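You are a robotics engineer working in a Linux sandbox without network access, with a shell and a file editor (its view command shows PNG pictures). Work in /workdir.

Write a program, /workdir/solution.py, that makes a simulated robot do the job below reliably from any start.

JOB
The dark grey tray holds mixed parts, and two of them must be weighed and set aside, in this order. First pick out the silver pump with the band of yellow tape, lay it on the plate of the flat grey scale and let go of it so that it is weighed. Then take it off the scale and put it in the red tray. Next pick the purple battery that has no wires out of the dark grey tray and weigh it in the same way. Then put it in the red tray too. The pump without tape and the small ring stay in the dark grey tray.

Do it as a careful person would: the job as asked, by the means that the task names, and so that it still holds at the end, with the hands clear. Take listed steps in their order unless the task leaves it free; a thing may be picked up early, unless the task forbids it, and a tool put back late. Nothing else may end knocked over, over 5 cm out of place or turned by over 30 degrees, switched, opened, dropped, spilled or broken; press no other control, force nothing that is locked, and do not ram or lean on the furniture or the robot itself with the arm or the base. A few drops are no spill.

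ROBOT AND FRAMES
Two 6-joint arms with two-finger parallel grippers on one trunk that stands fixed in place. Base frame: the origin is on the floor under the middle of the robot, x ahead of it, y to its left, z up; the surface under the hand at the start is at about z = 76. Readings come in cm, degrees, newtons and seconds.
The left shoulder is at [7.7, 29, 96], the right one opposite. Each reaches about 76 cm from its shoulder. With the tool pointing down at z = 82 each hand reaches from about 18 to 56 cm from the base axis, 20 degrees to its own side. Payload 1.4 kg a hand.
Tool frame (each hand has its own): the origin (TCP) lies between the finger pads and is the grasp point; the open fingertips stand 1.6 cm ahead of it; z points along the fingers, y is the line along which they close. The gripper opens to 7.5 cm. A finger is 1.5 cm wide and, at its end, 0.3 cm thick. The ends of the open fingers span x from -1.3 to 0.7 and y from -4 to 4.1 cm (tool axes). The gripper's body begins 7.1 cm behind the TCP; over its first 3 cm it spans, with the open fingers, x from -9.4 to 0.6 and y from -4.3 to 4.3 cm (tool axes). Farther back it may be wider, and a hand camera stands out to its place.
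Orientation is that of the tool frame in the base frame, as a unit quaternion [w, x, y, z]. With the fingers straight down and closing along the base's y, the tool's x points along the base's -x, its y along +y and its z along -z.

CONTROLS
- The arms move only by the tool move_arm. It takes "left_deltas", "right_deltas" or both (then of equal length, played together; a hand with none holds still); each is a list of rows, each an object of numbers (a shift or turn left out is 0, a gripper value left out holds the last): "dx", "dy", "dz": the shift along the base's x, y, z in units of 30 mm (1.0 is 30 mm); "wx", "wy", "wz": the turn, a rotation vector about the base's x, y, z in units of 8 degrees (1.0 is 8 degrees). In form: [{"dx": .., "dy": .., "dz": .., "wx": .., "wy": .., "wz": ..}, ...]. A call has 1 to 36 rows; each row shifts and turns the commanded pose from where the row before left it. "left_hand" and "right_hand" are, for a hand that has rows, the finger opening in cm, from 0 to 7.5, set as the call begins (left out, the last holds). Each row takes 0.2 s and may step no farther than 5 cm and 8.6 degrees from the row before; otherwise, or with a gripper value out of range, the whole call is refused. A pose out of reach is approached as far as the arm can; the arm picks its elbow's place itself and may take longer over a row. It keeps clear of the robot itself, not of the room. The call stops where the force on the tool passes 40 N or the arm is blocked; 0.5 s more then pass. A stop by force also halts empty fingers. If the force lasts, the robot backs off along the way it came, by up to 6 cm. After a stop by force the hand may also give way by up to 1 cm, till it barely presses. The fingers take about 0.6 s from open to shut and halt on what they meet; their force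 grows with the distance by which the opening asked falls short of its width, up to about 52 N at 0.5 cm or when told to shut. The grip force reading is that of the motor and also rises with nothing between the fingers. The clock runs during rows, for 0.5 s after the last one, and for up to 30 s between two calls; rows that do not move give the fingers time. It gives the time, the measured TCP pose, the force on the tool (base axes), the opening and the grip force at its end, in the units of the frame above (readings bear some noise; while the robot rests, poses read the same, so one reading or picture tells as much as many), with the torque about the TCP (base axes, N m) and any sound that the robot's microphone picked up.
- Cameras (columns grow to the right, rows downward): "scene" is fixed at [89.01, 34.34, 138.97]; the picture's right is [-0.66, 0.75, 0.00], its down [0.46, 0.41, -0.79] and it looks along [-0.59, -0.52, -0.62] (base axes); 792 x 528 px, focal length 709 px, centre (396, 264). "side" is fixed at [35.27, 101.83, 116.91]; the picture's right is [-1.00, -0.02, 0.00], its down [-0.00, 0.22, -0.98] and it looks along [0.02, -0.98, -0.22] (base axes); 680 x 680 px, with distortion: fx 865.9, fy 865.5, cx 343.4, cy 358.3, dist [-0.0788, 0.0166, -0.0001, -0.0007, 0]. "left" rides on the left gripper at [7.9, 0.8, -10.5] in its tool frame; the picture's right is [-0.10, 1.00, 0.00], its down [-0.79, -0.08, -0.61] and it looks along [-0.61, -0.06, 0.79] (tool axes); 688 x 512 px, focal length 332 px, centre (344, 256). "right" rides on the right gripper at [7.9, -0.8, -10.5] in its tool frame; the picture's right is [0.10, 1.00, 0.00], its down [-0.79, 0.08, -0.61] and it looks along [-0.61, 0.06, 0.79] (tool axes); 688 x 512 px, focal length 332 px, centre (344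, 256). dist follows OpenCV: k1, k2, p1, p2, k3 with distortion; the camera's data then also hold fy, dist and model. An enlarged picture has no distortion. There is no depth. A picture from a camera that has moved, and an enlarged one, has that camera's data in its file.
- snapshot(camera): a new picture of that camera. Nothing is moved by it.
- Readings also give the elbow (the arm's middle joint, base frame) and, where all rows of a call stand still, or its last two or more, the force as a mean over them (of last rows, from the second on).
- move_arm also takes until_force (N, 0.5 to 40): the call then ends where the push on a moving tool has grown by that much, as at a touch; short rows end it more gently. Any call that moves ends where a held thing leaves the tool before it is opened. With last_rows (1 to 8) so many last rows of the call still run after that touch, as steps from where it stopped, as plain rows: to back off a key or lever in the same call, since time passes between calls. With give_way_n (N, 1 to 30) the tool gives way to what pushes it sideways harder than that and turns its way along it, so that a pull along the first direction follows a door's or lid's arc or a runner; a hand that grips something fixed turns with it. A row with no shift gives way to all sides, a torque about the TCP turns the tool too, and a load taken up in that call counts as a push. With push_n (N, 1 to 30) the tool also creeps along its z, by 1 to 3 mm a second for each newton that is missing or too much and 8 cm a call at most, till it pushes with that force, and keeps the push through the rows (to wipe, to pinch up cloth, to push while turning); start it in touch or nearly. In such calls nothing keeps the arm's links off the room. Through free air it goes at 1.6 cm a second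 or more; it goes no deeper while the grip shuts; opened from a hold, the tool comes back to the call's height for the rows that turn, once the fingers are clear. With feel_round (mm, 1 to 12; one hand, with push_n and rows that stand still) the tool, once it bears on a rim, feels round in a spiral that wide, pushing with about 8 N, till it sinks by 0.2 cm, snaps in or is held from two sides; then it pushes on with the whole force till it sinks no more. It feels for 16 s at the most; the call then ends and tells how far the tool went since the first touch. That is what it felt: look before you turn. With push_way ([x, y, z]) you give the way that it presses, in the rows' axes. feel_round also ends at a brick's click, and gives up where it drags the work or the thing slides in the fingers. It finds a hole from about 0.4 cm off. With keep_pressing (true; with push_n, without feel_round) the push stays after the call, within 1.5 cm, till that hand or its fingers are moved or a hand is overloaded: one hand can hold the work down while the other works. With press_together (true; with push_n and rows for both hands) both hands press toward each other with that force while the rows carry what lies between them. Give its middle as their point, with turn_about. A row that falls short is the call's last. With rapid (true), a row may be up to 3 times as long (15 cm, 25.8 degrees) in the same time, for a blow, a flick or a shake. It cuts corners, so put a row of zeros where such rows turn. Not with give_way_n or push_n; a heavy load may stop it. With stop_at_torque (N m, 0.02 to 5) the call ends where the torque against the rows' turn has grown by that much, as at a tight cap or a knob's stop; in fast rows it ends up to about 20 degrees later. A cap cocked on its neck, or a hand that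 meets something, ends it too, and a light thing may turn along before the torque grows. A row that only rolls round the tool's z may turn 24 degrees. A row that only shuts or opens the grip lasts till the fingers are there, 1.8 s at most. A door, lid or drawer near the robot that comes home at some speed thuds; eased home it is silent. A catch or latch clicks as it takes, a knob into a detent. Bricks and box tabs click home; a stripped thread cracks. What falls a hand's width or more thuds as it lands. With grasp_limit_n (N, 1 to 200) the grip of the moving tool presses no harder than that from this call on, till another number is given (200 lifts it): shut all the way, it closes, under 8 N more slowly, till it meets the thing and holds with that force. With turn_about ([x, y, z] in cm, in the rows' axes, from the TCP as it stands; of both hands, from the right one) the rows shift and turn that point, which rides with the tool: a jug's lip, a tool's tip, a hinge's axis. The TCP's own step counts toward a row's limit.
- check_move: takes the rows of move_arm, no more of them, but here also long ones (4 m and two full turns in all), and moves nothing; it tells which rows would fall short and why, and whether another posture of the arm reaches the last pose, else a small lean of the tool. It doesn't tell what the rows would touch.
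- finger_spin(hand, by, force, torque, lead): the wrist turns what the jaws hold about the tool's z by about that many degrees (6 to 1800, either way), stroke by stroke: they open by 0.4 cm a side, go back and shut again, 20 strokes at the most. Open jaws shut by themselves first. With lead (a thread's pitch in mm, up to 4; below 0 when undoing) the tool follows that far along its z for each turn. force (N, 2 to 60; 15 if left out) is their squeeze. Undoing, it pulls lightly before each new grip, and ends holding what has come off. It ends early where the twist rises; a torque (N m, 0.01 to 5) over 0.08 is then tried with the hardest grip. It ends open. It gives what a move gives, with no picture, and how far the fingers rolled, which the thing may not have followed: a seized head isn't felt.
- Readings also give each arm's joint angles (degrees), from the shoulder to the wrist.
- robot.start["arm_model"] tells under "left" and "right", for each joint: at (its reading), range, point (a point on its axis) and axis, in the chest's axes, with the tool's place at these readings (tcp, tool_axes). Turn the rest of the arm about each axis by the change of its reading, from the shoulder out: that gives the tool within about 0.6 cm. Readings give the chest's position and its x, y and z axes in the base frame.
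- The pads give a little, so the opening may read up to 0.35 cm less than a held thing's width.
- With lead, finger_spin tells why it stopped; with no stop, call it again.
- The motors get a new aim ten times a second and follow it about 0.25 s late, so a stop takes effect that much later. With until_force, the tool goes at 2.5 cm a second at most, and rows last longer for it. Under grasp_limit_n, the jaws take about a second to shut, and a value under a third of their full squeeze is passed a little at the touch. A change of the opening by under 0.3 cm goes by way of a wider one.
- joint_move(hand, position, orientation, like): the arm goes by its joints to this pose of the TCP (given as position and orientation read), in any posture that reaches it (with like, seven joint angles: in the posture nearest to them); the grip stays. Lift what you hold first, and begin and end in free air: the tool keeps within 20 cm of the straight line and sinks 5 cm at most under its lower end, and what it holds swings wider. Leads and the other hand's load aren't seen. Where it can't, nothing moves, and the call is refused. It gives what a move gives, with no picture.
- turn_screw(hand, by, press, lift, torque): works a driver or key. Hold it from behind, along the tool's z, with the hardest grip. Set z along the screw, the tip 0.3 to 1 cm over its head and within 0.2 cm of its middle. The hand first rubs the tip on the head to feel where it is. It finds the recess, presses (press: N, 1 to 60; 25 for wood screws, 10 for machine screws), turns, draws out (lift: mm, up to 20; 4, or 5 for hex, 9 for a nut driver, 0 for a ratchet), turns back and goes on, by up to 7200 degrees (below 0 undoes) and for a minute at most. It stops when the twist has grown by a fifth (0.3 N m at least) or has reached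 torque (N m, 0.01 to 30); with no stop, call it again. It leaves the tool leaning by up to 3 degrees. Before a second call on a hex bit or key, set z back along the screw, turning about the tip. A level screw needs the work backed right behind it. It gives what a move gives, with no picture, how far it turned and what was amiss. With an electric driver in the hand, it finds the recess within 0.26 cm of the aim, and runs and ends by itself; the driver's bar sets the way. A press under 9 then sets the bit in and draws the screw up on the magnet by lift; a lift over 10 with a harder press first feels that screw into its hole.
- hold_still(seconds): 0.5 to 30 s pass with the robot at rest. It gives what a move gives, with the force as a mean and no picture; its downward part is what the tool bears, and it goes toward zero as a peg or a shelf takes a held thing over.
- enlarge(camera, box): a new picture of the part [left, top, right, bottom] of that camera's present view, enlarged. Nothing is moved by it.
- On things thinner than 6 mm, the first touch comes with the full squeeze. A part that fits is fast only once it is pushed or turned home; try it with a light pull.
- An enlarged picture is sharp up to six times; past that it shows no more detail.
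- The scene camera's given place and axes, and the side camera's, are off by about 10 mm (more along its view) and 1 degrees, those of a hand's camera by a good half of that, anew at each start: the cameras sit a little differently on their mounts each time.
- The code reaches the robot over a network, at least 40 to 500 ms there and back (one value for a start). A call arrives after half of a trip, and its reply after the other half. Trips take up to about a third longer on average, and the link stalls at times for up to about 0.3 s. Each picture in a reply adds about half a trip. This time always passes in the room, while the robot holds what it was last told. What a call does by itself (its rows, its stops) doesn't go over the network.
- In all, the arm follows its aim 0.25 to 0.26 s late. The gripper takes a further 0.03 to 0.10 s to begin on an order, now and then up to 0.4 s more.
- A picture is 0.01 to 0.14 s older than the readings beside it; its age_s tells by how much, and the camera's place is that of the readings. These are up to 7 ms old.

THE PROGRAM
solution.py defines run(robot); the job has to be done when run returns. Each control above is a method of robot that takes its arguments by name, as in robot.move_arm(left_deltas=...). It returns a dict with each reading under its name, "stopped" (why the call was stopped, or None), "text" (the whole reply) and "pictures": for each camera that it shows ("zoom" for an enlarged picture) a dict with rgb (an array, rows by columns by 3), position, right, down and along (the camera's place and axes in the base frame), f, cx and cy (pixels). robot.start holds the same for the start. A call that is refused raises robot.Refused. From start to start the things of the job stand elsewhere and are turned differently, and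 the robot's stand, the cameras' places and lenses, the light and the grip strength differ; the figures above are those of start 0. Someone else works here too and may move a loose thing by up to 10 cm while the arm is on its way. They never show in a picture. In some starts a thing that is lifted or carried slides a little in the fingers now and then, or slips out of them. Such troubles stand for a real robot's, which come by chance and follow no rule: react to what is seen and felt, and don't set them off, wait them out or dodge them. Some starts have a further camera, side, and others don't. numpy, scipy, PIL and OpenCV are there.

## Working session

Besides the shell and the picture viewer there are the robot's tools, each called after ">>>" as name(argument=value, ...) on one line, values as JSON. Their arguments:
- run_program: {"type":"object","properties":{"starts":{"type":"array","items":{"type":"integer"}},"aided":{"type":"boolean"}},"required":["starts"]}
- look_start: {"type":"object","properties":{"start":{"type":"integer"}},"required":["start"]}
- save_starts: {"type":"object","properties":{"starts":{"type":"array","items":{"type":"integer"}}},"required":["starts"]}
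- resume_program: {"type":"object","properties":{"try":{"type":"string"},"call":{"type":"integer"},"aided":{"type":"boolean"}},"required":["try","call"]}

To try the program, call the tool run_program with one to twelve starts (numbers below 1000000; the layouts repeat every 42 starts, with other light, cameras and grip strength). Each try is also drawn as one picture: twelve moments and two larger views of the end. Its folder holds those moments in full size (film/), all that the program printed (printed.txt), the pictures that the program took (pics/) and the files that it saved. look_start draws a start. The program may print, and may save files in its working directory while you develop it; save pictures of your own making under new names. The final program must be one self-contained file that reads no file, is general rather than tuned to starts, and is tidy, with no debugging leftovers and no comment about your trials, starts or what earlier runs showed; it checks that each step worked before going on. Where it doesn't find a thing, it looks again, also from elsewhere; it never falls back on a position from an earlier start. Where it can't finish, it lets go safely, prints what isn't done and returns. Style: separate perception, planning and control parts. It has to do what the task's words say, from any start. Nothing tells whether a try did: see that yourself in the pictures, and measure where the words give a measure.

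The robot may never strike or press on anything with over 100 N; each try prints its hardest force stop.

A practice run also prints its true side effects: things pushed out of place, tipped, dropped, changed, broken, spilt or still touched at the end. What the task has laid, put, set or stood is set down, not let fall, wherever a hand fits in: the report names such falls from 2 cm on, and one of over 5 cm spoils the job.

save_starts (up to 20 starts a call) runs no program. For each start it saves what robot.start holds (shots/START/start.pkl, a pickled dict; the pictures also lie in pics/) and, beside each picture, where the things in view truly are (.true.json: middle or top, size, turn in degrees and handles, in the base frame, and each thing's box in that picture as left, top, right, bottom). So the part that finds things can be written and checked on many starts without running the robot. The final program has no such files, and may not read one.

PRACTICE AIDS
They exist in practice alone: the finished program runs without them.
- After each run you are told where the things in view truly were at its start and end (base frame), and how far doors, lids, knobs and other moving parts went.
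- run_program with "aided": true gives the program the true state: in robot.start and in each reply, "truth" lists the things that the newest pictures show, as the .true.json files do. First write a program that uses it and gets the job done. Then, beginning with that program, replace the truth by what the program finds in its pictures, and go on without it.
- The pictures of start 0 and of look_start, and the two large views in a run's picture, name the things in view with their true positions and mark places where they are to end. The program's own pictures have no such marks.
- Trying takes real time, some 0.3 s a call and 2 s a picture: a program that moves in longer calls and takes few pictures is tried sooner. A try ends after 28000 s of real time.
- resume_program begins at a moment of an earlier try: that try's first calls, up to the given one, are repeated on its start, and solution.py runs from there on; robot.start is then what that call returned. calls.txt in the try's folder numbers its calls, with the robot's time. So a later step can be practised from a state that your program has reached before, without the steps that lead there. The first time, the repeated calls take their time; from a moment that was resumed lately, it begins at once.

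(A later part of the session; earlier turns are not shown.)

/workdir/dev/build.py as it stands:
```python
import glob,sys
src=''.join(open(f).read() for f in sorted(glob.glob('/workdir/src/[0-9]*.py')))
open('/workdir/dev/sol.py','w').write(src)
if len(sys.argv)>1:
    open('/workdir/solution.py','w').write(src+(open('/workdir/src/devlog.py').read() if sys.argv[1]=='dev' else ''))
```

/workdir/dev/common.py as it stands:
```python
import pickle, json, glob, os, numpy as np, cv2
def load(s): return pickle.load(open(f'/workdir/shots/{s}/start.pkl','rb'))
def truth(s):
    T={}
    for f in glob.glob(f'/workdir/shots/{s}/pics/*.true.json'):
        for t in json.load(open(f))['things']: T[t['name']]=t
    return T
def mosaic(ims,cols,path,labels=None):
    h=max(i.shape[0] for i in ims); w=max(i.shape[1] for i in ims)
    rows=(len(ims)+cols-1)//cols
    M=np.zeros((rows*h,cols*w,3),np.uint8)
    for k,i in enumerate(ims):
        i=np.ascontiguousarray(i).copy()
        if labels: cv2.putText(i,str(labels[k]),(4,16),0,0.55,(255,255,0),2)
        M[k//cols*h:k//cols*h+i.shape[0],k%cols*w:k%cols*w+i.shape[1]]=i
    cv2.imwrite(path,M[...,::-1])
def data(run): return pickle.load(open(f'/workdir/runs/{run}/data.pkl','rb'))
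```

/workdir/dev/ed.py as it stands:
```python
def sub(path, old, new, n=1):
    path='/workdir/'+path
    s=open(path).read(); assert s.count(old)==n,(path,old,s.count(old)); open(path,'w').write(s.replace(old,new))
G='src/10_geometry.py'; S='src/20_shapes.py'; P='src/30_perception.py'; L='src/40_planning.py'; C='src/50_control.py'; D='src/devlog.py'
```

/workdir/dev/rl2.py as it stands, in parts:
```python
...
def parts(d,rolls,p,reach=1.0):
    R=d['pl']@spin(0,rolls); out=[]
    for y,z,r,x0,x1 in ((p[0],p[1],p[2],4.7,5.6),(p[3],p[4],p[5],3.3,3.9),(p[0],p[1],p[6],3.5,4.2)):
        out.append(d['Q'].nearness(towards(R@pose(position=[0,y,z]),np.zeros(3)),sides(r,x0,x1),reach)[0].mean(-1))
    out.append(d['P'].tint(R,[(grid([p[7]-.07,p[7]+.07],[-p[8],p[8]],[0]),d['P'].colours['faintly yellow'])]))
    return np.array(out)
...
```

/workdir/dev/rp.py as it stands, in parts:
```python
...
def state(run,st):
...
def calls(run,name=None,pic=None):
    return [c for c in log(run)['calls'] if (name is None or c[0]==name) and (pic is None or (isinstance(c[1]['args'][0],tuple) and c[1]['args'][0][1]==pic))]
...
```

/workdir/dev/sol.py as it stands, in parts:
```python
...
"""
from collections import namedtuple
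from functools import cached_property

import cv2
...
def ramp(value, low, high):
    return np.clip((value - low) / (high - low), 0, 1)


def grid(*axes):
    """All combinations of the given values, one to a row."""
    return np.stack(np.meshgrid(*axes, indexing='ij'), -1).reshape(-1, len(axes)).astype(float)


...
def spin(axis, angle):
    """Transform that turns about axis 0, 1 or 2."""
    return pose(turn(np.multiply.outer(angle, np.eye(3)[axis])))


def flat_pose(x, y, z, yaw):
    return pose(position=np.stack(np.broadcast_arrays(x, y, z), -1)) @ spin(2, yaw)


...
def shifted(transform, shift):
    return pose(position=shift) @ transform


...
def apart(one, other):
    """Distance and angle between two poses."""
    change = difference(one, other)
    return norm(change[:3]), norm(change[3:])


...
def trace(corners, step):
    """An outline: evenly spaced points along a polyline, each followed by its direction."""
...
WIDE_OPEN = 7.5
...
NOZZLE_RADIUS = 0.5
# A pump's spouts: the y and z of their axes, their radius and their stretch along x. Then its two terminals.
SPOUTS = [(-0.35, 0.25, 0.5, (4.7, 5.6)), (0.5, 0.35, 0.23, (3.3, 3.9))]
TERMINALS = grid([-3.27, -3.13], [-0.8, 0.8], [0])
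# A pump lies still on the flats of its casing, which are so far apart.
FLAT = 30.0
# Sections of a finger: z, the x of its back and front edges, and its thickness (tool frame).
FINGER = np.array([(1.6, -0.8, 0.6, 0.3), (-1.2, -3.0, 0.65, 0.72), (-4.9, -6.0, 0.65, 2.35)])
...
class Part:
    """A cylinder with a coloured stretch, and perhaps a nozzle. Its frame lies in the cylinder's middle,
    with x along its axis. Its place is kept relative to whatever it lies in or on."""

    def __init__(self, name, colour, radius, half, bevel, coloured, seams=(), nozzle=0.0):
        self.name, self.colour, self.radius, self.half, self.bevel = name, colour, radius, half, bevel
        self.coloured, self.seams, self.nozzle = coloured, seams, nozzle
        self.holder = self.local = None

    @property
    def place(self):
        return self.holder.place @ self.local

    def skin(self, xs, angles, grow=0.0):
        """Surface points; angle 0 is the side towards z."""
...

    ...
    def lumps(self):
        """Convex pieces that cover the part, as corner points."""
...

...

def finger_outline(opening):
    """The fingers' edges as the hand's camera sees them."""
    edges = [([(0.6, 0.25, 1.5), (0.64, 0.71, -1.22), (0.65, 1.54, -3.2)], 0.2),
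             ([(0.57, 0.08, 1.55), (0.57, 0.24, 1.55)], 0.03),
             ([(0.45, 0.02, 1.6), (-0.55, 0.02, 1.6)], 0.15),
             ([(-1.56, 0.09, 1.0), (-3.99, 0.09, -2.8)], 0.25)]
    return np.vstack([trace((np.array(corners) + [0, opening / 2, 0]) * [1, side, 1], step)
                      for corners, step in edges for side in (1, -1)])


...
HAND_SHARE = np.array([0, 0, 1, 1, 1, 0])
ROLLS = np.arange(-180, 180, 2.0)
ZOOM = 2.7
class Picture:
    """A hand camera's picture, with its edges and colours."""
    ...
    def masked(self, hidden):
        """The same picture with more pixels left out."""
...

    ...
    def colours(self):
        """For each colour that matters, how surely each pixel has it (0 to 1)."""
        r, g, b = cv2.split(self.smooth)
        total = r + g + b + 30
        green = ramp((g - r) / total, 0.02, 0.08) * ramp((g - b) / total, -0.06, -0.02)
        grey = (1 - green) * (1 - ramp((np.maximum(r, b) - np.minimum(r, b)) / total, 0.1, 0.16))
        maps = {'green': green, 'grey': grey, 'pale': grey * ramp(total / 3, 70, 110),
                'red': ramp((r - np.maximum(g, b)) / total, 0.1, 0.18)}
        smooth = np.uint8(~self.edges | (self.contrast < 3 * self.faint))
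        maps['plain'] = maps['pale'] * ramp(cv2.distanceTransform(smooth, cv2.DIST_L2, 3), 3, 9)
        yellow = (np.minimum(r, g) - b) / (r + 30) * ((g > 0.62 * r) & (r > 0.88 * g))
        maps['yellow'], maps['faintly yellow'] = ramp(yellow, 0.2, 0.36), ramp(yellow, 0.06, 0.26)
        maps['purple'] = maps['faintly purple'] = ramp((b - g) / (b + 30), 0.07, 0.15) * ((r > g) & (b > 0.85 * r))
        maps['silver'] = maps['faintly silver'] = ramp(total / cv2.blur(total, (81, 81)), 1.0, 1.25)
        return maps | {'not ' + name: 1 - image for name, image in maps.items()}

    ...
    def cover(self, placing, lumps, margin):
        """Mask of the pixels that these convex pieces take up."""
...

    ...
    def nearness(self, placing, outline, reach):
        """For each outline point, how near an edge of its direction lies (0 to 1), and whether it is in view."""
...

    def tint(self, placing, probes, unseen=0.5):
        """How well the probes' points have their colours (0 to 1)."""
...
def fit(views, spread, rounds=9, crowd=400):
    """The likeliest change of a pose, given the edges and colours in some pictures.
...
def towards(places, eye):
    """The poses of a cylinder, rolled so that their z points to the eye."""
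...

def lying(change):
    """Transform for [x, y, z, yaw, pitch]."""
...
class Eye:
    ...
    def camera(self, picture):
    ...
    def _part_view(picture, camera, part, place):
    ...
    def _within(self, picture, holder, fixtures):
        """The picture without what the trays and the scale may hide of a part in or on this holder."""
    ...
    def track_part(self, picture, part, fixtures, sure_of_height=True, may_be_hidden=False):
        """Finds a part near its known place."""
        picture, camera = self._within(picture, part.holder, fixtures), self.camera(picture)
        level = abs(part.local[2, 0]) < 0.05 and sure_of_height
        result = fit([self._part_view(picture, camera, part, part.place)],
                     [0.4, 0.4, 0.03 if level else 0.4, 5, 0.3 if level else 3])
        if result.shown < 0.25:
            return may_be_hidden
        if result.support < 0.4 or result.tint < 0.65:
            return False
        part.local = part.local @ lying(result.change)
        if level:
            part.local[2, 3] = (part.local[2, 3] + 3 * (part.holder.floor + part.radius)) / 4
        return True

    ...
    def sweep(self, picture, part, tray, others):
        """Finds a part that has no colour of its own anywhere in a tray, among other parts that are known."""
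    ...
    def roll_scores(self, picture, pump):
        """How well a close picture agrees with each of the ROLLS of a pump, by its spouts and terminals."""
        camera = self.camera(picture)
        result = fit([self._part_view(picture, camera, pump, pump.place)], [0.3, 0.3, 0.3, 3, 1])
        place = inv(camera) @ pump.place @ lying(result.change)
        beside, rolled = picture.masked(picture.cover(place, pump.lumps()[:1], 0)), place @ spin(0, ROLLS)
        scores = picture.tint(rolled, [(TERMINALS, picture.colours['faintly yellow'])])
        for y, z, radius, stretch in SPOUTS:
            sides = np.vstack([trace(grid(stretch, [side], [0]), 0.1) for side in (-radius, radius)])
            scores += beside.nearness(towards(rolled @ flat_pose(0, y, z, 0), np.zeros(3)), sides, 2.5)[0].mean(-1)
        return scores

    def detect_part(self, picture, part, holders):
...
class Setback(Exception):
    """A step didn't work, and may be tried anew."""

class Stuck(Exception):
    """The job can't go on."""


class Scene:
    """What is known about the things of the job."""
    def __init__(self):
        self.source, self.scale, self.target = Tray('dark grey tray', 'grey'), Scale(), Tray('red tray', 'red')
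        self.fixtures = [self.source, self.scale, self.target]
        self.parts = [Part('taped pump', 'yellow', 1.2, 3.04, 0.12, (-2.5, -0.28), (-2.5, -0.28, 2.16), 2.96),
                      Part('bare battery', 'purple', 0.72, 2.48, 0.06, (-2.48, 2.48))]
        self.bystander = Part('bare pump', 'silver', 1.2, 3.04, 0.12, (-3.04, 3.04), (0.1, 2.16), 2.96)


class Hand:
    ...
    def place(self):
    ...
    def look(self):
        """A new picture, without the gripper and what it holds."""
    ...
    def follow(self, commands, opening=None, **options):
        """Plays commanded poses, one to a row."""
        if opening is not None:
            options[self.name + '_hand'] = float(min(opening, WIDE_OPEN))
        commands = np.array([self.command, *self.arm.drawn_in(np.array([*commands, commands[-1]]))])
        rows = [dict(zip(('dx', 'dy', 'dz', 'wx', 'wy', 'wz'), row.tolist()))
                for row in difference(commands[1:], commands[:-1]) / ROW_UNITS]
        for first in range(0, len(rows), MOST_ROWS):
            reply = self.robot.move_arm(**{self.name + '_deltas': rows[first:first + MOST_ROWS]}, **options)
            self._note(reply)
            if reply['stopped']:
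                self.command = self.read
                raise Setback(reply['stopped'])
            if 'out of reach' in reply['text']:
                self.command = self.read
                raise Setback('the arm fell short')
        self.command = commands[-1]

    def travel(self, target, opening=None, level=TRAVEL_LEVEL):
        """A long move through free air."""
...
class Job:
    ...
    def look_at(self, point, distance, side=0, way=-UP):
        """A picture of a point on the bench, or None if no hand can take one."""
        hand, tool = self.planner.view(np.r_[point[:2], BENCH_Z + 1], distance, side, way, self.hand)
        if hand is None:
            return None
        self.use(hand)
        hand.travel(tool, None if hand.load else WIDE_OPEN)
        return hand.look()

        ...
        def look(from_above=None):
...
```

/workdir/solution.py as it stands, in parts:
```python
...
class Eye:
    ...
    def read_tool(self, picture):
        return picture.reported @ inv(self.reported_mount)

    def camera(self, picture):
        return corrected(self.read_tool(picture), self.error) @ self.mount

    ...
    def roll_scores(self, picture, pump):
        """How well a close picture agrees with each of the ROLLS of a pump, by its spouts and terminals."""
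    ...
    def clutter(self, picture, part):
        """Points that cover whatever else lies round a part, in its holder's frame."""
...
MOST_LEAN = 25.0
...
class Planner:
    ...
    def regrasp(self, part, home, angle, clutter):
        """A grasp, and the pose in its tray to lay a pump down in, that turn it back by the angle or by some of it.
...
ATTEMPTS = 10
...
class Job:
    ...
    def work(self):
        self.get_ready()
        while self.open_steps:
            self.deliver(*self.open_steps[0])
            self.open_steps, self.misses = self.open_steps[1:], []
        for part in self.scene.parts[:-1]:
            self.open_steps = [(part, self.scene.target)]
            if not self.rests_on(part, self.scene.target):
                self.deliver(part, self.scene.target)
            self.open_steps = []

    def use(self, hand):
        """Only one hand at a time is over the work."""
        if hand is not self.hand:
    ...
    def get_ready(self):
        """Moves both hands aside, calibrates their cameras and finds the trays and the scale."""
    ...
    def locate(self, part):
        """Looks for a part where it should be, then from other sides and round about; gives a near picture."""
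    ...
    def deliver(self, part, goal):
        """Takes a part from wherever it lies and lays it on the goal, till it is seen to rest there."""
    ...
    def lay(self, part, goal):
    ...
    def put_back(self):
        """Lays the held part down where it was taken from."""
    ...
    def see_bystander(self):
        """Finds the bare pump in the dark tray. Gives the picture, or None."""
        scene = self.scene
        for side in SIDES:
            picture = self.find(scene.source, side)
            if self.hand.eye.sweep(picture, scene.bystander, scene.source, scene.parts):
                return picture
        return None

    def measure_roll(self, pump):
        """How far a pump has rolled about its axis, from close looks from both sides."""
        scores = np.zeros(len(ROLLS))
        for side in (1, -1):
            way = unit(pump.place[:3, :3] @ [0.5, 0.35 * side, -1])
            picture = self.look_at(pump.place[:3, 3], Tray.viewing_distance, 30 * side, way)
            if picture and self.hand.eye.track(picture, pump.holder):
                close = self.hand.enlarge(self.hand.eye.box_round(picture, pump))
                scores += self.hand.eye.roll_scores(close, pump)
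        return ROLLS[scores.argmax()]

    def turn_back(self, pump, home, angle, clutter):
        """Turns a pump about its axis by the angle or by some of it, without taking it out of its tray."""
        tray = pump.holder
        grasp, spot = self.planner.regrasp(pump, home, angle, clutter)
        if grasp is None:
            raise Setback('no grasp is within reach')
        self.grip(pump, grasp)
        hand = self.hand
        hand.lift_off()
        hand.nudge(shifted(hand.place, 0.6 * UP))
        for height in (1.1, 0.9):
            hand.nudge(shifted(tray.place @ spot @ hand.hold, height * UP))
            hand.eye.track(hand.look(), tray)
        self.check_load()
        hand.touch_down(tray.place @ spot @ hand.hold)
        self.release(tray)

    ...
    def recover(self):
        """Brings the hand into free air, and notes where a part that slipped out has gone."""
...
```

View /tmp/a.png

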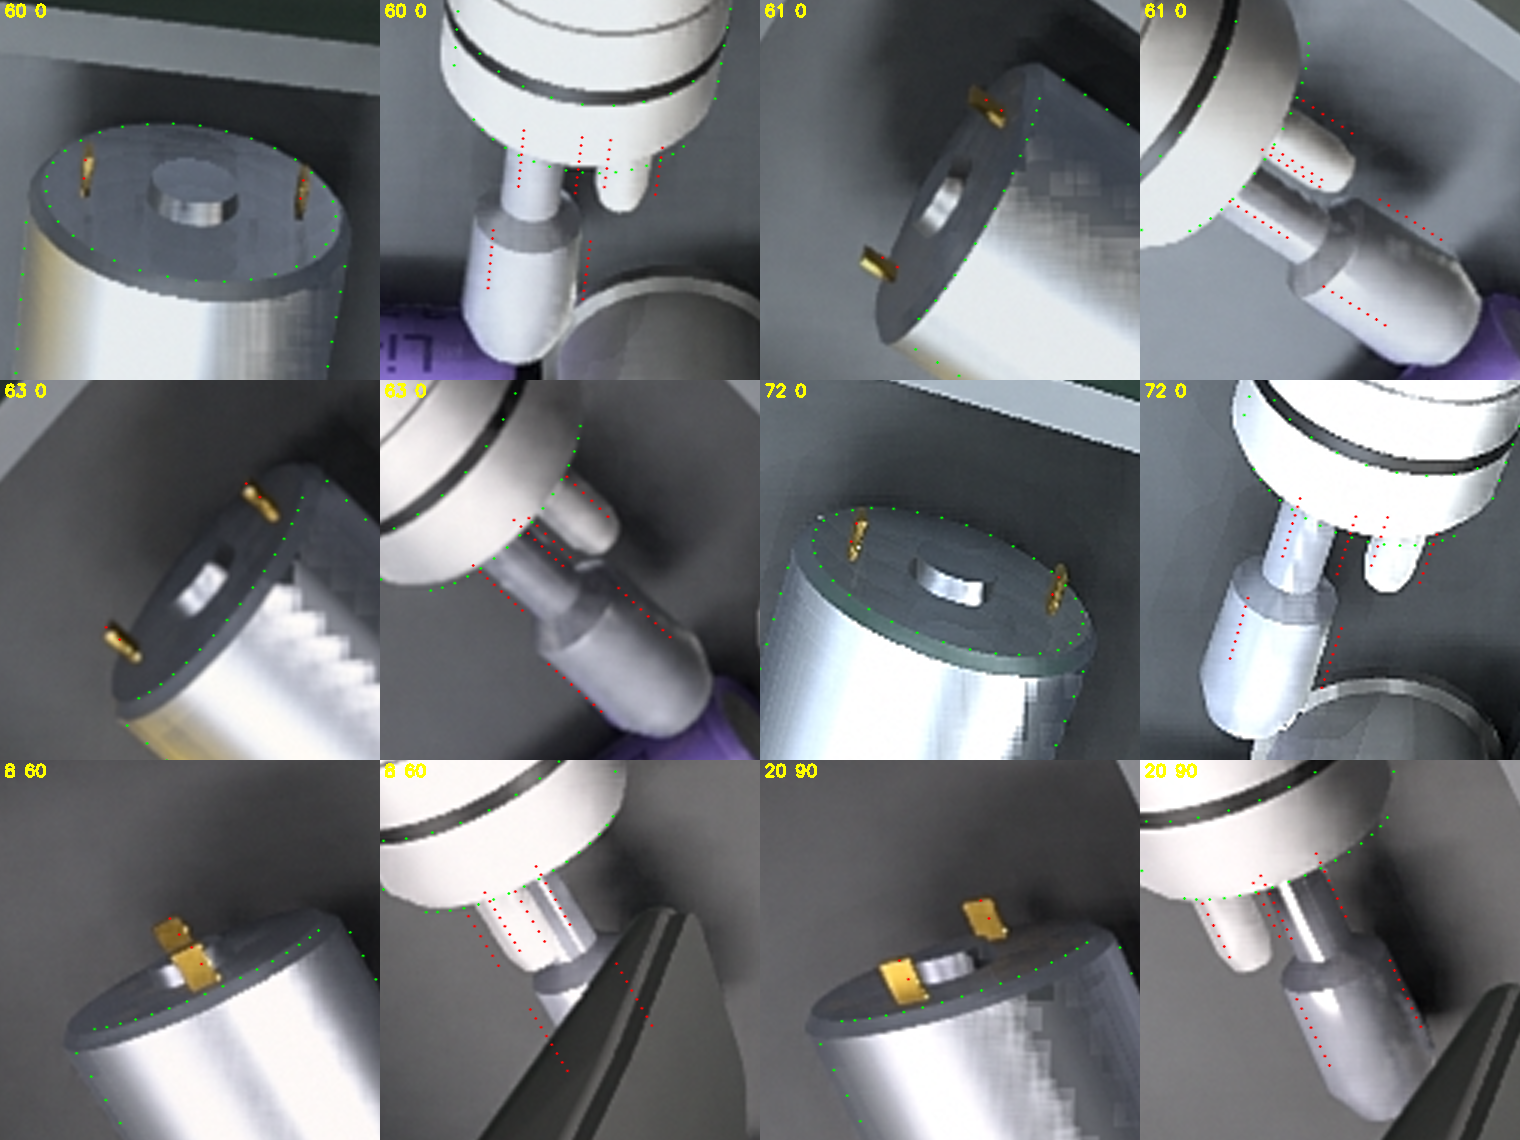

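```bash
cd /workdir/dev; cat > rl5.py <<'E'
from rp import *
import pickle,sys
from scipy.optimize import minimize
D=[d for i,d in enumerate(pickle.load(open('/tmp/rolls.pkl','rb'))) if not 40<=i<60]
B=Scene().bystander; PS=[]
for d in D:
    P=Picture(d[5]); Q=P.masked(P.cover(d[3],B.lumps()[:1],0)); Q.edge_distance; PS.append((P,Q))
SH=np.linspace(-.3,.3,21)
def spouts(i,rolls,SP,reach=1.5):
    pl=D[i][3]; Q=PS[i][1]; T=towards(pl,np.zeros(3)); R=shifted(pl@spin(0,np.atleast_1d(rolls))[:,None],np.outer(SH,T[:3,1]))
    s=0
    for y,z,r,st in SP:
        sides=np.vstack([trace(grid(st,[s_],[0]),0.12) for s_ in (-r,r)])
        s=s+Q.nearness(towards(R@flat_pose(0,y,z,0),np.zeros(3)),sides,reach)[0].mean(-1)
    return (s/len(SP)-0.7*SH**2).max(1)
def mk(p): return [(p[0],p[1],p[2],(4.8,5.5)),(p[0],p[1],p[3],(3.5,4.2)),(p[4],p[5],p[6],(3.3,3.9))]
if __name__=='__main__':
    for p0 in ([-.35,.1,.48,.25,.45,.35,.21],[-.4,.25,.48,.25,.4,.25,.21],[-.4,0,.48,.25,.4,0,.21]):
        r=minimize(lambda p:-np.mean([spouts(i,D[i][2],mk(p),2)[0]*(1+2*(D[i][2]!=0)) for i in range(len(D))]),p0,method='Nelder-Mead',options=dict(maxfev=260,initial_simplex=p0+0.07*np.vstack([np.zeros(7),np.eye(7)])))
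        print(r.x.round(3).tolist(),r.fun,flush=True)
E
time python3 rl5.py
```

```text
[-0.37, 0.061, 0.53, 0.277, 0.428, 0.374, 0.247] -1.0435933180430577
[-0.345, 0.011, 0.532, 0.281, 0.46, 0.327, 0.246] -1.0461074307495262
[-0.305, 0.034, 0.535, 0.281, 0.495, -0.017, 0.095] -0.9602239225469884
real	2m41.577s
user	2m38.252s
sys	0m2.899s
```

```bash
cd /workdir/dev; cat > rl6.py <<'E'
from rl5 import *
SP=mk([-0.355,0.03,0.53,0.28,0.445,0.35,0.245]); RO=np.arange(-180,180,3.)
def terms(i,rolls,y=.82):
    pl=D[i][3]; P=PS[i][0]; T=towards(pl,np.zeros(3)); g=grid(np.linspace(-.2,.2,9),np.linspace(-.2,.2,9),[0])
    R=shifted(pl@spin(0,rolls)[:,None],g)
    m=cv2.GaussianBlur(P.colours['faintly yellow'].astype(np.float32),(0,0),1.0)
    return (P.tint(R,[(grid([-3.32,-3.2,-3.08],[-y,y],[-.06,.06]),m)])-1.0*(g**2).sum(1)).max(1)
w=lambda a:(a+180)%360-180
S=[(spouts(i,RO,SP),terms(i,RO)) for i in range(len(D))]
pickle.dump(S,open('/tmp/S.pkl','wb'))
i=0
while i<len(D):
    js=[i,i+1] if i+1<len(D) and D[i+1][0]==D[i][0] and D[i+1][1]==D[i][1]+2 else [i]
    t=D[i][2]; tot=sum(S[j][0]+S[j][1] for j in js); e=RO[tot.argmax()]
    print(D[i][0],D[i][1],t,'sp',[int(w(RO[S[j][0].argmax()]-t)) for j in js],'te',[int((RO[S[j][1].argmax()]-t+90)%180-90) for j in js],np.round([S[j][1].max() for j in js],2),'=>',w(e-t),'margin %.2f'%(tot.max()-tot[abs(w(RO-e))>25].max()))
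    i+=len(js)
E
time python3 rl6.py
```

```text
bash:  8462 Killed                     python3 rl6.py

real	1m6.899s
user	0m12.106s
sys	0m24.926s
```

```bash
cd /workdir/dev; sed -i "s/^    return (P.tint(R/    del P.__dict__['colours']\n    return (P.tint(R/" rl6.py; time python3 rl6.py
```

```text
027_start0 10 0 sp [12, -6] te [3, 12] [0.84 0.5 ] => 0.0 margin 0.37
027_start0 45 0 sp [0, -3] te [3, 6] [0.83 0.65] => 0.0 margin 0.47
027_start0 53 0 sp [36, 0] te [3, 6] [0.81 0.6 ] => 0.0 margin 0.42
027_start0 61 105 sp [0, 0] te [0, 75] [0.88 0.5 ] => 0.0 margin 0.30
027_start0 73 60 sp [0, 15] te [0, -60] [0.95 0.5 ] => 0.0 margin 0.59
027_start0 85 30 sp [0, -78] te [0, -9] [0.75 0.5 ] => 0.0 margin 0.58
027_start0 97 0 sp [0, -30] te [0, 0] [0.75 0.5 ] => 0.0 margin 0.37
027_start0 109 60 sp [0, 18] te [0, -24] [0.92 0.5 ] => 0.0 margin 0.46
027_start0 121 30 sp [0, -78] te [0, -30] [0.77 0.5 ] => 0.0 margin 0.56
027_start0 133 0 sp [36, 0] te [0, 0] [0.79 0.5 ] => 0.0 margin 0.51
027_start0 145 90 sp [-30, 0] te [0, 0] [0.94 0.87] => 0.0 margin 0.24
027_start0 157 60 sp [3, 18] te [0, -60] [0.91 0.5 ] => 0.0 margin 0.44
027_start29 11 0 sp [0, -3] te [3, 0] [0.78 0.76] => 0.0 margin 0.57
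027_start29 46 0 sp [15, -6] te [0, 3] [0.82 0.77] => 0.0 margin 0.52
027_start29 66 -131 sp [92, 32] te [-49, 11] [0.   0.71] => 11.0 margin 0.08
027_start29 77 -131 sp [83, 56] te [-49, 11] [0.   0.72] => 11.0 margin 0.17
027_start29 87 -131 sp [80, 38] te [-49, 11] [0.   0.69] => 11.0 margin 0.13
027_start29 97 -131 sp [74, -7] te [-49, 11] [0.   0.71] => 8.0 margin 0.13
027_start49 10 0 sp [3, -18] te [-45, 0] [0.79 0.5 ] => 3.0 margin 0.31
027_start49 47 0 sp [0, -18] te [3, 0] [0.85 0.5 ] => 3.0 margin 0.30
028_start43 10 0 sp [-33, 36] te [-6, 0] [0.37 0.73] => 0.0 margin 0.59
028_start44 10 0 sp [-12, 3] te [-3, 6] [0.58 0.73] => 0.0 margin 0.58
028_start47 12 0 sp [12, -30] te [-63, 12] [0.7  0.32] => 0.0 margin 0.10
028_start48 10 0 sp [-12, -30] te [-6, 0] [0.39 0.72] => 0.0 margin 0.55
028_start51 13 0 sp [-9, 21] te [-3, 3] [0.62 0.69] => 3.0 margin 0.55
028_start51 49 0 sp [-12, 0] te [-3, 3] [0.68 0.67] => 0.0 margin 0.52
028_start51 59 0 sp [-6, -3] te [-6, 3] [0.66 0.69] => 0.0 margin 0.60
028_start55 10 0 sp [-54, -72] te [-3, 6] [0.68 0.68] => 3.0 margin 0.52
028_start7 10 0 sp [-69] te [-3] [0.6] => 0.0 margin 0.23
028_start71 10 0 sp [-12, 0] te [-3, 3] [0.69 0.74] => 0.0 margin 0.56
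028_start71 55 0 sp [-42, -3] te [-6, 3] [0.62 0.77] => -3.0 margin 0.59
028_start71 66 0 sp [-24, 0] te [-3, 0] [0.69 0.72] => 0.0 margin 0.64
real	0m16.066s
user	0m12.917s
sys	0m2.986s
```

```bash
cd /workdir/dev; cat bt.py; python3 - <<'E'
from ed import *
sub(S,'''# A pump's spouts: the y and z of their axes, their radius and their stretch along x. Then its two terminals.
SPOUTS = [(-0.35, 0.25, 0.5, (4.7, 5.6)), (0.5, 0.35, 0.23, (3.3, 3.9))]
TERMINALS = grid([-3.27, -3.13], [-0.8, 0.8], [0])
# A pump lies still on the flats of its casing, which are so far apart.
FLAT = 30.0
''','')
sub(S,'''def finger_outline(opening):''','''class BarePump(Part):
    """The pump without tape. It stands out only by its brightness; its terminals and spouts show its roll."""
    terminals = grid([-3.32, -3.2, -3.08], [-0.82, 0.82], [-0.06, 0.06])
    # Pieces of the spouts: the y and z of the axis, the radius and the stretch along x.
    spouts = [(-0.355, 0.03, 0.53, (4.8, 5.5)), (-0.355, 0.03, 0.28, (3.5, 4.2)), (0.445, 0.35, 0.245, (3.3, 3.9))]
    # The angle between the flats of the casing, on which it lies still.
    flat = 30.0

    def __init__(self):
        super().__init__('bare pump', 'silver', 1.2, 3.04, 0.12, (-3.04, 3.04), (0.1, 2.16), 2.96)

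    def probes(self):
        stretch = np.linspace(0.2 - self.half, self.half - 0.2, 7)
        return [(self.skin(stretch, [-42, -18, 18, 42]), 'silver'), (grid([4.8, 5.1, 5.4], [0], [0]), 'silver'),
                (self.skin(stretch, [-85, 85], 0.2), 'not silver')]


def finger_outline(opening):''')
sub(C,"Part('bare pump', 'silver', 1.2, 3.04, 0.12, (-3.04, 3.04), (0.1, 2.16), 2.96)","BarePump()")
sub(P,"maps['silver'] = maps['faintly silver'] = ramp(total / cv2.blur(total, (81, 81)), 1.0, 1.25)","maps['silver'] = ramp(total / cv2.blur(total, (121, 121)), 1.0, 1.25)")
sub(P,"ROLLS = np.arange(-180, 180, 2.0)","ROLLS = np.arange(-180, 180, 3.0)")
sub(P,"""        beside, rolled = picture.masked(picture.cover(place, pump.lumps()[:1], 0)), place @ spin(0, ROLLS)
        scores = picture.tint(rolled, [(TERMINALS, picture.colours['faintly yellow'])])
        for y, z, radius, stretch in SPOUTS:
            sides = np.vstack([trace(grid(stretch, [side], [0]), 0.1) for side in (-radius, radius)])
            scores += beside.nearness(towards(rolled @ flat_pose(0, y, z, 0), np.zeros(3)), sides, 2.5)[0].mean(-1)
        return scores
""","""        slack = grid(np.linspace(-0.2, 0.2, 9), np.linspace(-0.2, 0.2, 9), [0])
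        rolled, beside = shifted(place @ spin(0, ROLLS)[:, None], slack), picture.masked(picture.cover(place, body, 0))
        terminals = picture.tint(rolled, [(pump.terminals, cv2.blur(picture.colours['faintly yellow'], (3, 3)))])
        spouts = []
        for y, z, radius, stretch in pump.spouts:
            sides = np.vstack([trace(grid(stretch, [side], [0]), 0.12) for side in (-radius, radius)])
            spouts.append(beside.nearness(towards(rolled @ flat_pose(0, y, z, 0), np.zeros(3)), sides, 1.5)[0].mean(-1))
        return sum((score - (slack ** 2).sum(1)).max(1) for score in (terminals, np.mean(spouts, 0)))
""")
sub(P,"""        place = inv(camera) @ pump.place @ lying(result.change)
""","""        place, body = inv(camera) @ pump.place @ lying(result.change), pump.lumps()[:1]
""")
s=open('/workdir/'+L).read().replace('FLAT','part.flat'); open('/workdir/'+L,'w').write(s)
sub(C,'''class Stuck(Exception):''','''class Shortfall(Setback):
    """The arm didn't get all the way."""


class Stuck(Exception):''')
sub(C,"raise Setback('the arm fell short')","raise Shortfall('the arm fell short')")
sub(C,"""        hand.travel(tool, None if hand.load else WIDE_OPEN)
        return hand.look()""","""        with suppress(Shortfall):
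            hand.travel(tool, None if hand.load else WIDE_OPEN)
        return hand.look()""")
sub(G,"from collections import namedtuple\n","from collections import namedtuple\nfrom contextlib import suppress\n")
E
python3 build.py; cat > sv.py <<'E'
from rp import *
import glob,sys
w=lambda a:(a+180)%360-180
for run in sys.argv[1:]:
    out=[]
    for c in calls(run):
        if c[0]=='track_part' and c[1]['args'][1][1]=='bare pump':
            e,a=state(run,c[1]); P=e._within(a[0],a[1].holder,a[2]); r=fit([e._part_view(P,e.camera(P),a[1],a[1].place)],[.4,.4,.03,5,.3]); out.append('%.0f/%.0f'%(100*r.support,100*r.tint))
        if c[0]=='sweep':
            e,a=state(run,c[1]); P,B,tr,ot=a; t=c[4]['bare pump']; H=c[4]['pump tray']
            ok=e.sweep(*a); out.append('S:%s %.0f'%(ok,w(np.degrees(np.arctan2(*B.place[1::-1,0]))-t['yaw'])) if ok else 'S:no')
    print(run,*out,flush=True)
E
python3 sv.py 028_start47 028_start51 028_start71 027_start0 028_start43 028_start44 028_start48 028_start55 028_start7
```

```text
from rp import *
import glob,os,sys,time
_fit=sol.fit; F=[]
def fit2(views,spread,**k):
    r=_fit(views,spread,**k); F.append('%.0f/%.0f/%.0f/%.0f'%tuple(100*x for x in r[1:])); return r
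sol.fit=fit2
runs=sorted(os.path.basename(p) for p in glob.glob('/workdir/runs/02[125]_*')+glob.glob('/workdir/runs/01[45]_*'))[int(sys.argv[1])::2]
E=[];D=[]
for run in runs:
    cs=[c for c in calls(run,'detect_part') if len(c[1]['args'][2])==4 and calls(run,'detect',c[1]['args'][0][1]) and calls(run,'detect',c[1]['args'][0][1])[0][1]['args'][1][1]=='dark grey tray']
    for c in cs[:1]+cs[-1:]:
        e,a=state(run,c[2]); P,part,H=a; tray=H[0]; TT=c[4]['pump tray']
        Ht=flat_pose(*TT['centre'][:2],BENCH_Z,TT['yaw']+90)
        if Ht[:3,0]@tray.place[:3,0]<0: Ht=Ht@spin(2,180)
        loc=lambda n: inv(Ht)@flat_pose(*c[4][n]['centre'],c[4][n]['yaw'])@flat_pose(-1.29,0,0,0)
        B=Part('bare pump','silver',1.2,3.04,.12,(-3.04,3.04),(0.1,2.16),2.96)
        Y=Scene().parts[0]; Y.holder=tray; Y.local=loc('yellow-taped pump')@flat_pose(-.13,0,0,0)
        F.clear(); t0=time.time()
        ok=e.sweep(P,B,tray,[Y] if np.abs(Y.local[:2,3]).max()<6 else [])
        d=difference(B.local,loc('bare pump'))[[0,1,5]] if ok else np.full(3,99.)
        E.append(d); sc=max(int(f.split('/')[3]) for f in F[:2])
        if np.abs(d/[.5,.4,5]).max()>1 or sc<100: print(run,P.k,c[4]['bare pump']['tilt'],d,' '.join(F),'%.1f'%(time.time()-t0))
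        if ok: D.append((run,P.k,inv(e.camera(P))@B.place,np.packbits(P.hidden),c[4]['bare pump']['tilt']))
print(len(E),np.median(E,0),np.percentile(np.abs(E),80,axis=0)); pickle.dump(D,open(f'/tmp/bt{sys.argv[1]}.pkl','wb'))
028_start47 S:True -3
028_start51 S:True 1 S:True -0 64/86 61/94 68/80 72/72 88/71 S:True -0
028_start71 S:True -0 S:True -0 53/83 66/85 59/80 65/80 65/81 65/64 S:True -0
027_start0 S:True -1 S:True -1 66/70 77/61 84/61 S:True -2 70/65 80/62 32/59 S:True -1 77/95 82/95 85/92 86/88 S:True -2 72/95 75/95 72/93 82/88 S:True -1 76/96 79/96 72/94 85/88 S:True -1 74/94 85/94 87/93 84/95 S:True -1 67/96 76/97 80/96 75/91 S:True -2 70/95 67/95 72/94 83/87 S:True -1 78/94 81/93 81/95 85/95 S:True -1 59/96 72/96 72/94 76/90 S:True -1 73/95 79/96 73/94 88/89
028_start43 S:True -1
028_start44 S:True 1
028_start48 S:True 2
028_start55 S:True -3
028_start7 S:True -3
```

```bash
cd /workdir/dev; python3 - <<'E'
from ed import *
sub(S,'''    with x along its axis. Its place is kept relative to whatever it lies in or on."""
''','''    with x along its axis. Its place is kept relative to whatever it lies in or on."""
    purity = 0.65
''')
sub(S,'''its terminals and spouts show its roll."""
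''','''its terminals and spouts show its roll."""
    purity = 0.55
''')
sub(P,"if result.support < 0.4 or result.tint < 0.65:","if result.support < 0.4 or result.tint < part.purity:")
E
python3 build.py; sed -i "s/B=Part('bare pump'.*/B=BarePump()/; s/or sc<100/or sc<103/" bt.py; (python3 bt.py 0 > /tmp/b0.txt & python3 bt.py 1 > /tmp/b1.txt; wait); cat /tmp/b0.txt /tmp/b1.txt
```

```text
015_start11 8 0 [-0.12 -0.04 -0.93] 66/80/100/99 55/67/100/87 66/78/100/103 1.1
021_start18 36 0 [-0.13 -0.01 -1.34] 63/84/100/101 52/71/100/86 66/63/100/93 1.1
022_start25 39 0 [-0.17 -0.02 -1.61] 75/78/100/100 43/79/100/77 74/82/100/106 1.3
022_start27 37 0 [-0.11 -0.03 -1.19] 58/82/100/100 51/71/100/90 64/95/100/102 0.9
38 [-0.13 -0.03 -0.69] [0.15 0.04 1.12]
022_start10 34 0 [-0.14 -0.08 -0.35] 60/88/100/101 48/72/100/84 58/93/100/101 1.2
022_start21 38 0 [-0.13 -0.01 -0.32] 59/87/100/101 48/74/100/88 60/86/100/104 1.0
022_start26 35 0 [-0.14 -0.03 -0.91] 71/77/100/102 70/69/100/94 75/67/100/102 0.9
38 [-0.13 -0.03 -0.57] [0.15 0.05 0.9 ]
```

```bash
cd /workdir/dev; python3 - <<'E'
from ed import *
sub(C,"""        self.get_ready()
        while self.open_steps:""","""        self.get_ready()
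        home = self.note_bystander()
        while self.open_steps:""")
sub(C,"""                self.deliver(part, self.scene.target)
            self.open_steps = []
""","""                self.deliver(part, self.scene.target)
            self.open_steps = []
        if home:
            self.restore_bystander(*home)
""")
sub(C,'''    def measure_roll(self, pump):
        """How far a pump has rolled about its axis, from close looks from both sides."""
        scores = np.zeros(len(ROLLS))
''','''    def note_bystander(self):
        """The bare pump's place in its tray and its roll, before anything is touched; or None."""
        self.locate(self.scene.parts[0])
        with suppress(Setback):
            pump = self.scene.bystander
            self.see_bystander()
            return pump.local, self.measure_roll(pump)
        return None

    def restore_bystander(self, home, home_roll):
        """A jolt sets the bare pump rolling. If that has happened, it is turned back to how it lay."""
        pump = self.scene.bystander
        for _ in range(ATTEMPTS + int(180 / pump.flat)):
            try:
                self.recover()
                if self.hand.load:
                    self.put_back()
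                picture = self.see_bystander()
                clutter, (distance, heading) = self.hand.eye.clutter(picture, pump), apart(pump.local, home)
                angle = (home_roll - self.measure_roll(pump) + 180) % 360 - 180
                if np.hypot(angle, heading) < 20 and distance < 4:
                    return
                self.turn_back(pump, home, angle, clutter)
            except Setback as setback:
                print(f'Trying anew with the {pump.name}: {setback}')
        raise Stuck(f'the {pump.name} could not be turned back to how it lay')

    def measure_roll(self, pump):
        """How far a pump has rolled about its axis, from close looks from both sides."""
        scores = []
''')
sub(C,'''                scores += self.hand.eye.roll_scores(close, pump)
        return ROLLS[scores.argmax()]
''','''                scores.append(self.hand.eye.roll_scores(close, pump))
        if not scores:
            raise Setback('it could not be seen closely')
        return ROLLS[sum(scores).argmax()]
''')
sub(C,'''        """Finds the bare pump in the dark tray. Gives the picture, or None."""''','''        """Finds the bare pump in the dark tray, and gives the picture."""''')
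sub(C,'''                return picture
        return None

    def note_bystander''','''                return picture
        raise Setback('it was not found')

    def note_bystander''')
sub(C,'''        grasp, spot = self.planner.regrasp(pump, home, angle, clutter)
        if grasp is None:
            raise Setback('no grasp is within reach')
''','''        grasp, spot = self.planner.regrasp(pump, home, angle, clutter)
        if grasp is None:
            raise Stuck(f'the {pump.name} has rolled, and there is no room to turn it back')
''')
sub(L,"cost = np.where((lean > MOST_LEAN) | (np.abs(step) < part.flat / 3), np.inf, left / part.flat + (lean / MOST_LEAN) ** 2)",
 """is_useless = (left > 0) & (np.abs(step) < part.flat / 3)
        cost = np.where(is_useless | (lean > MOST_LEAN), np.inf, left / part.flat + (lean / MOST_LEAN) ** 2)""")
E
python3 build.py dev; cat ../src/droptest.py >> ../solution.py; awk 'length>120{print FILENAME": "FNR": "length}' ../src/[1-5]*.py
```

```text
../src/20_shapes.py: 33: 121
../src/20_shapes.py: 124: 122
../src/30_perception.py: 448: 121
../src/40_planning.py: 175: 121
../src/40_planning.py: 310: 122
```

```bash
cd /workdir/dev; python3 - <<'E'
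from ed import *
sub(C,'''        pump = self.scene.bystander
        for _ in range(ATTEMPTS + int(180 / pump.flat)):''','''        pump = self.scene.bystander
        with suppress(Setback):
            self.see_bystander()
            distance, heading = apart(pump.local, home)
            if distance < 0.35 and heading < 15:
                return
        for _ in range(ATTEMPTS + int(180 / pump.flat)):''')
E
python3 build.py dev; cat ../src/droptest.py >> ../solution.py; rm -rf ../src_v6; cp -r ../src ../src_v6
```

```text
(no output)
```

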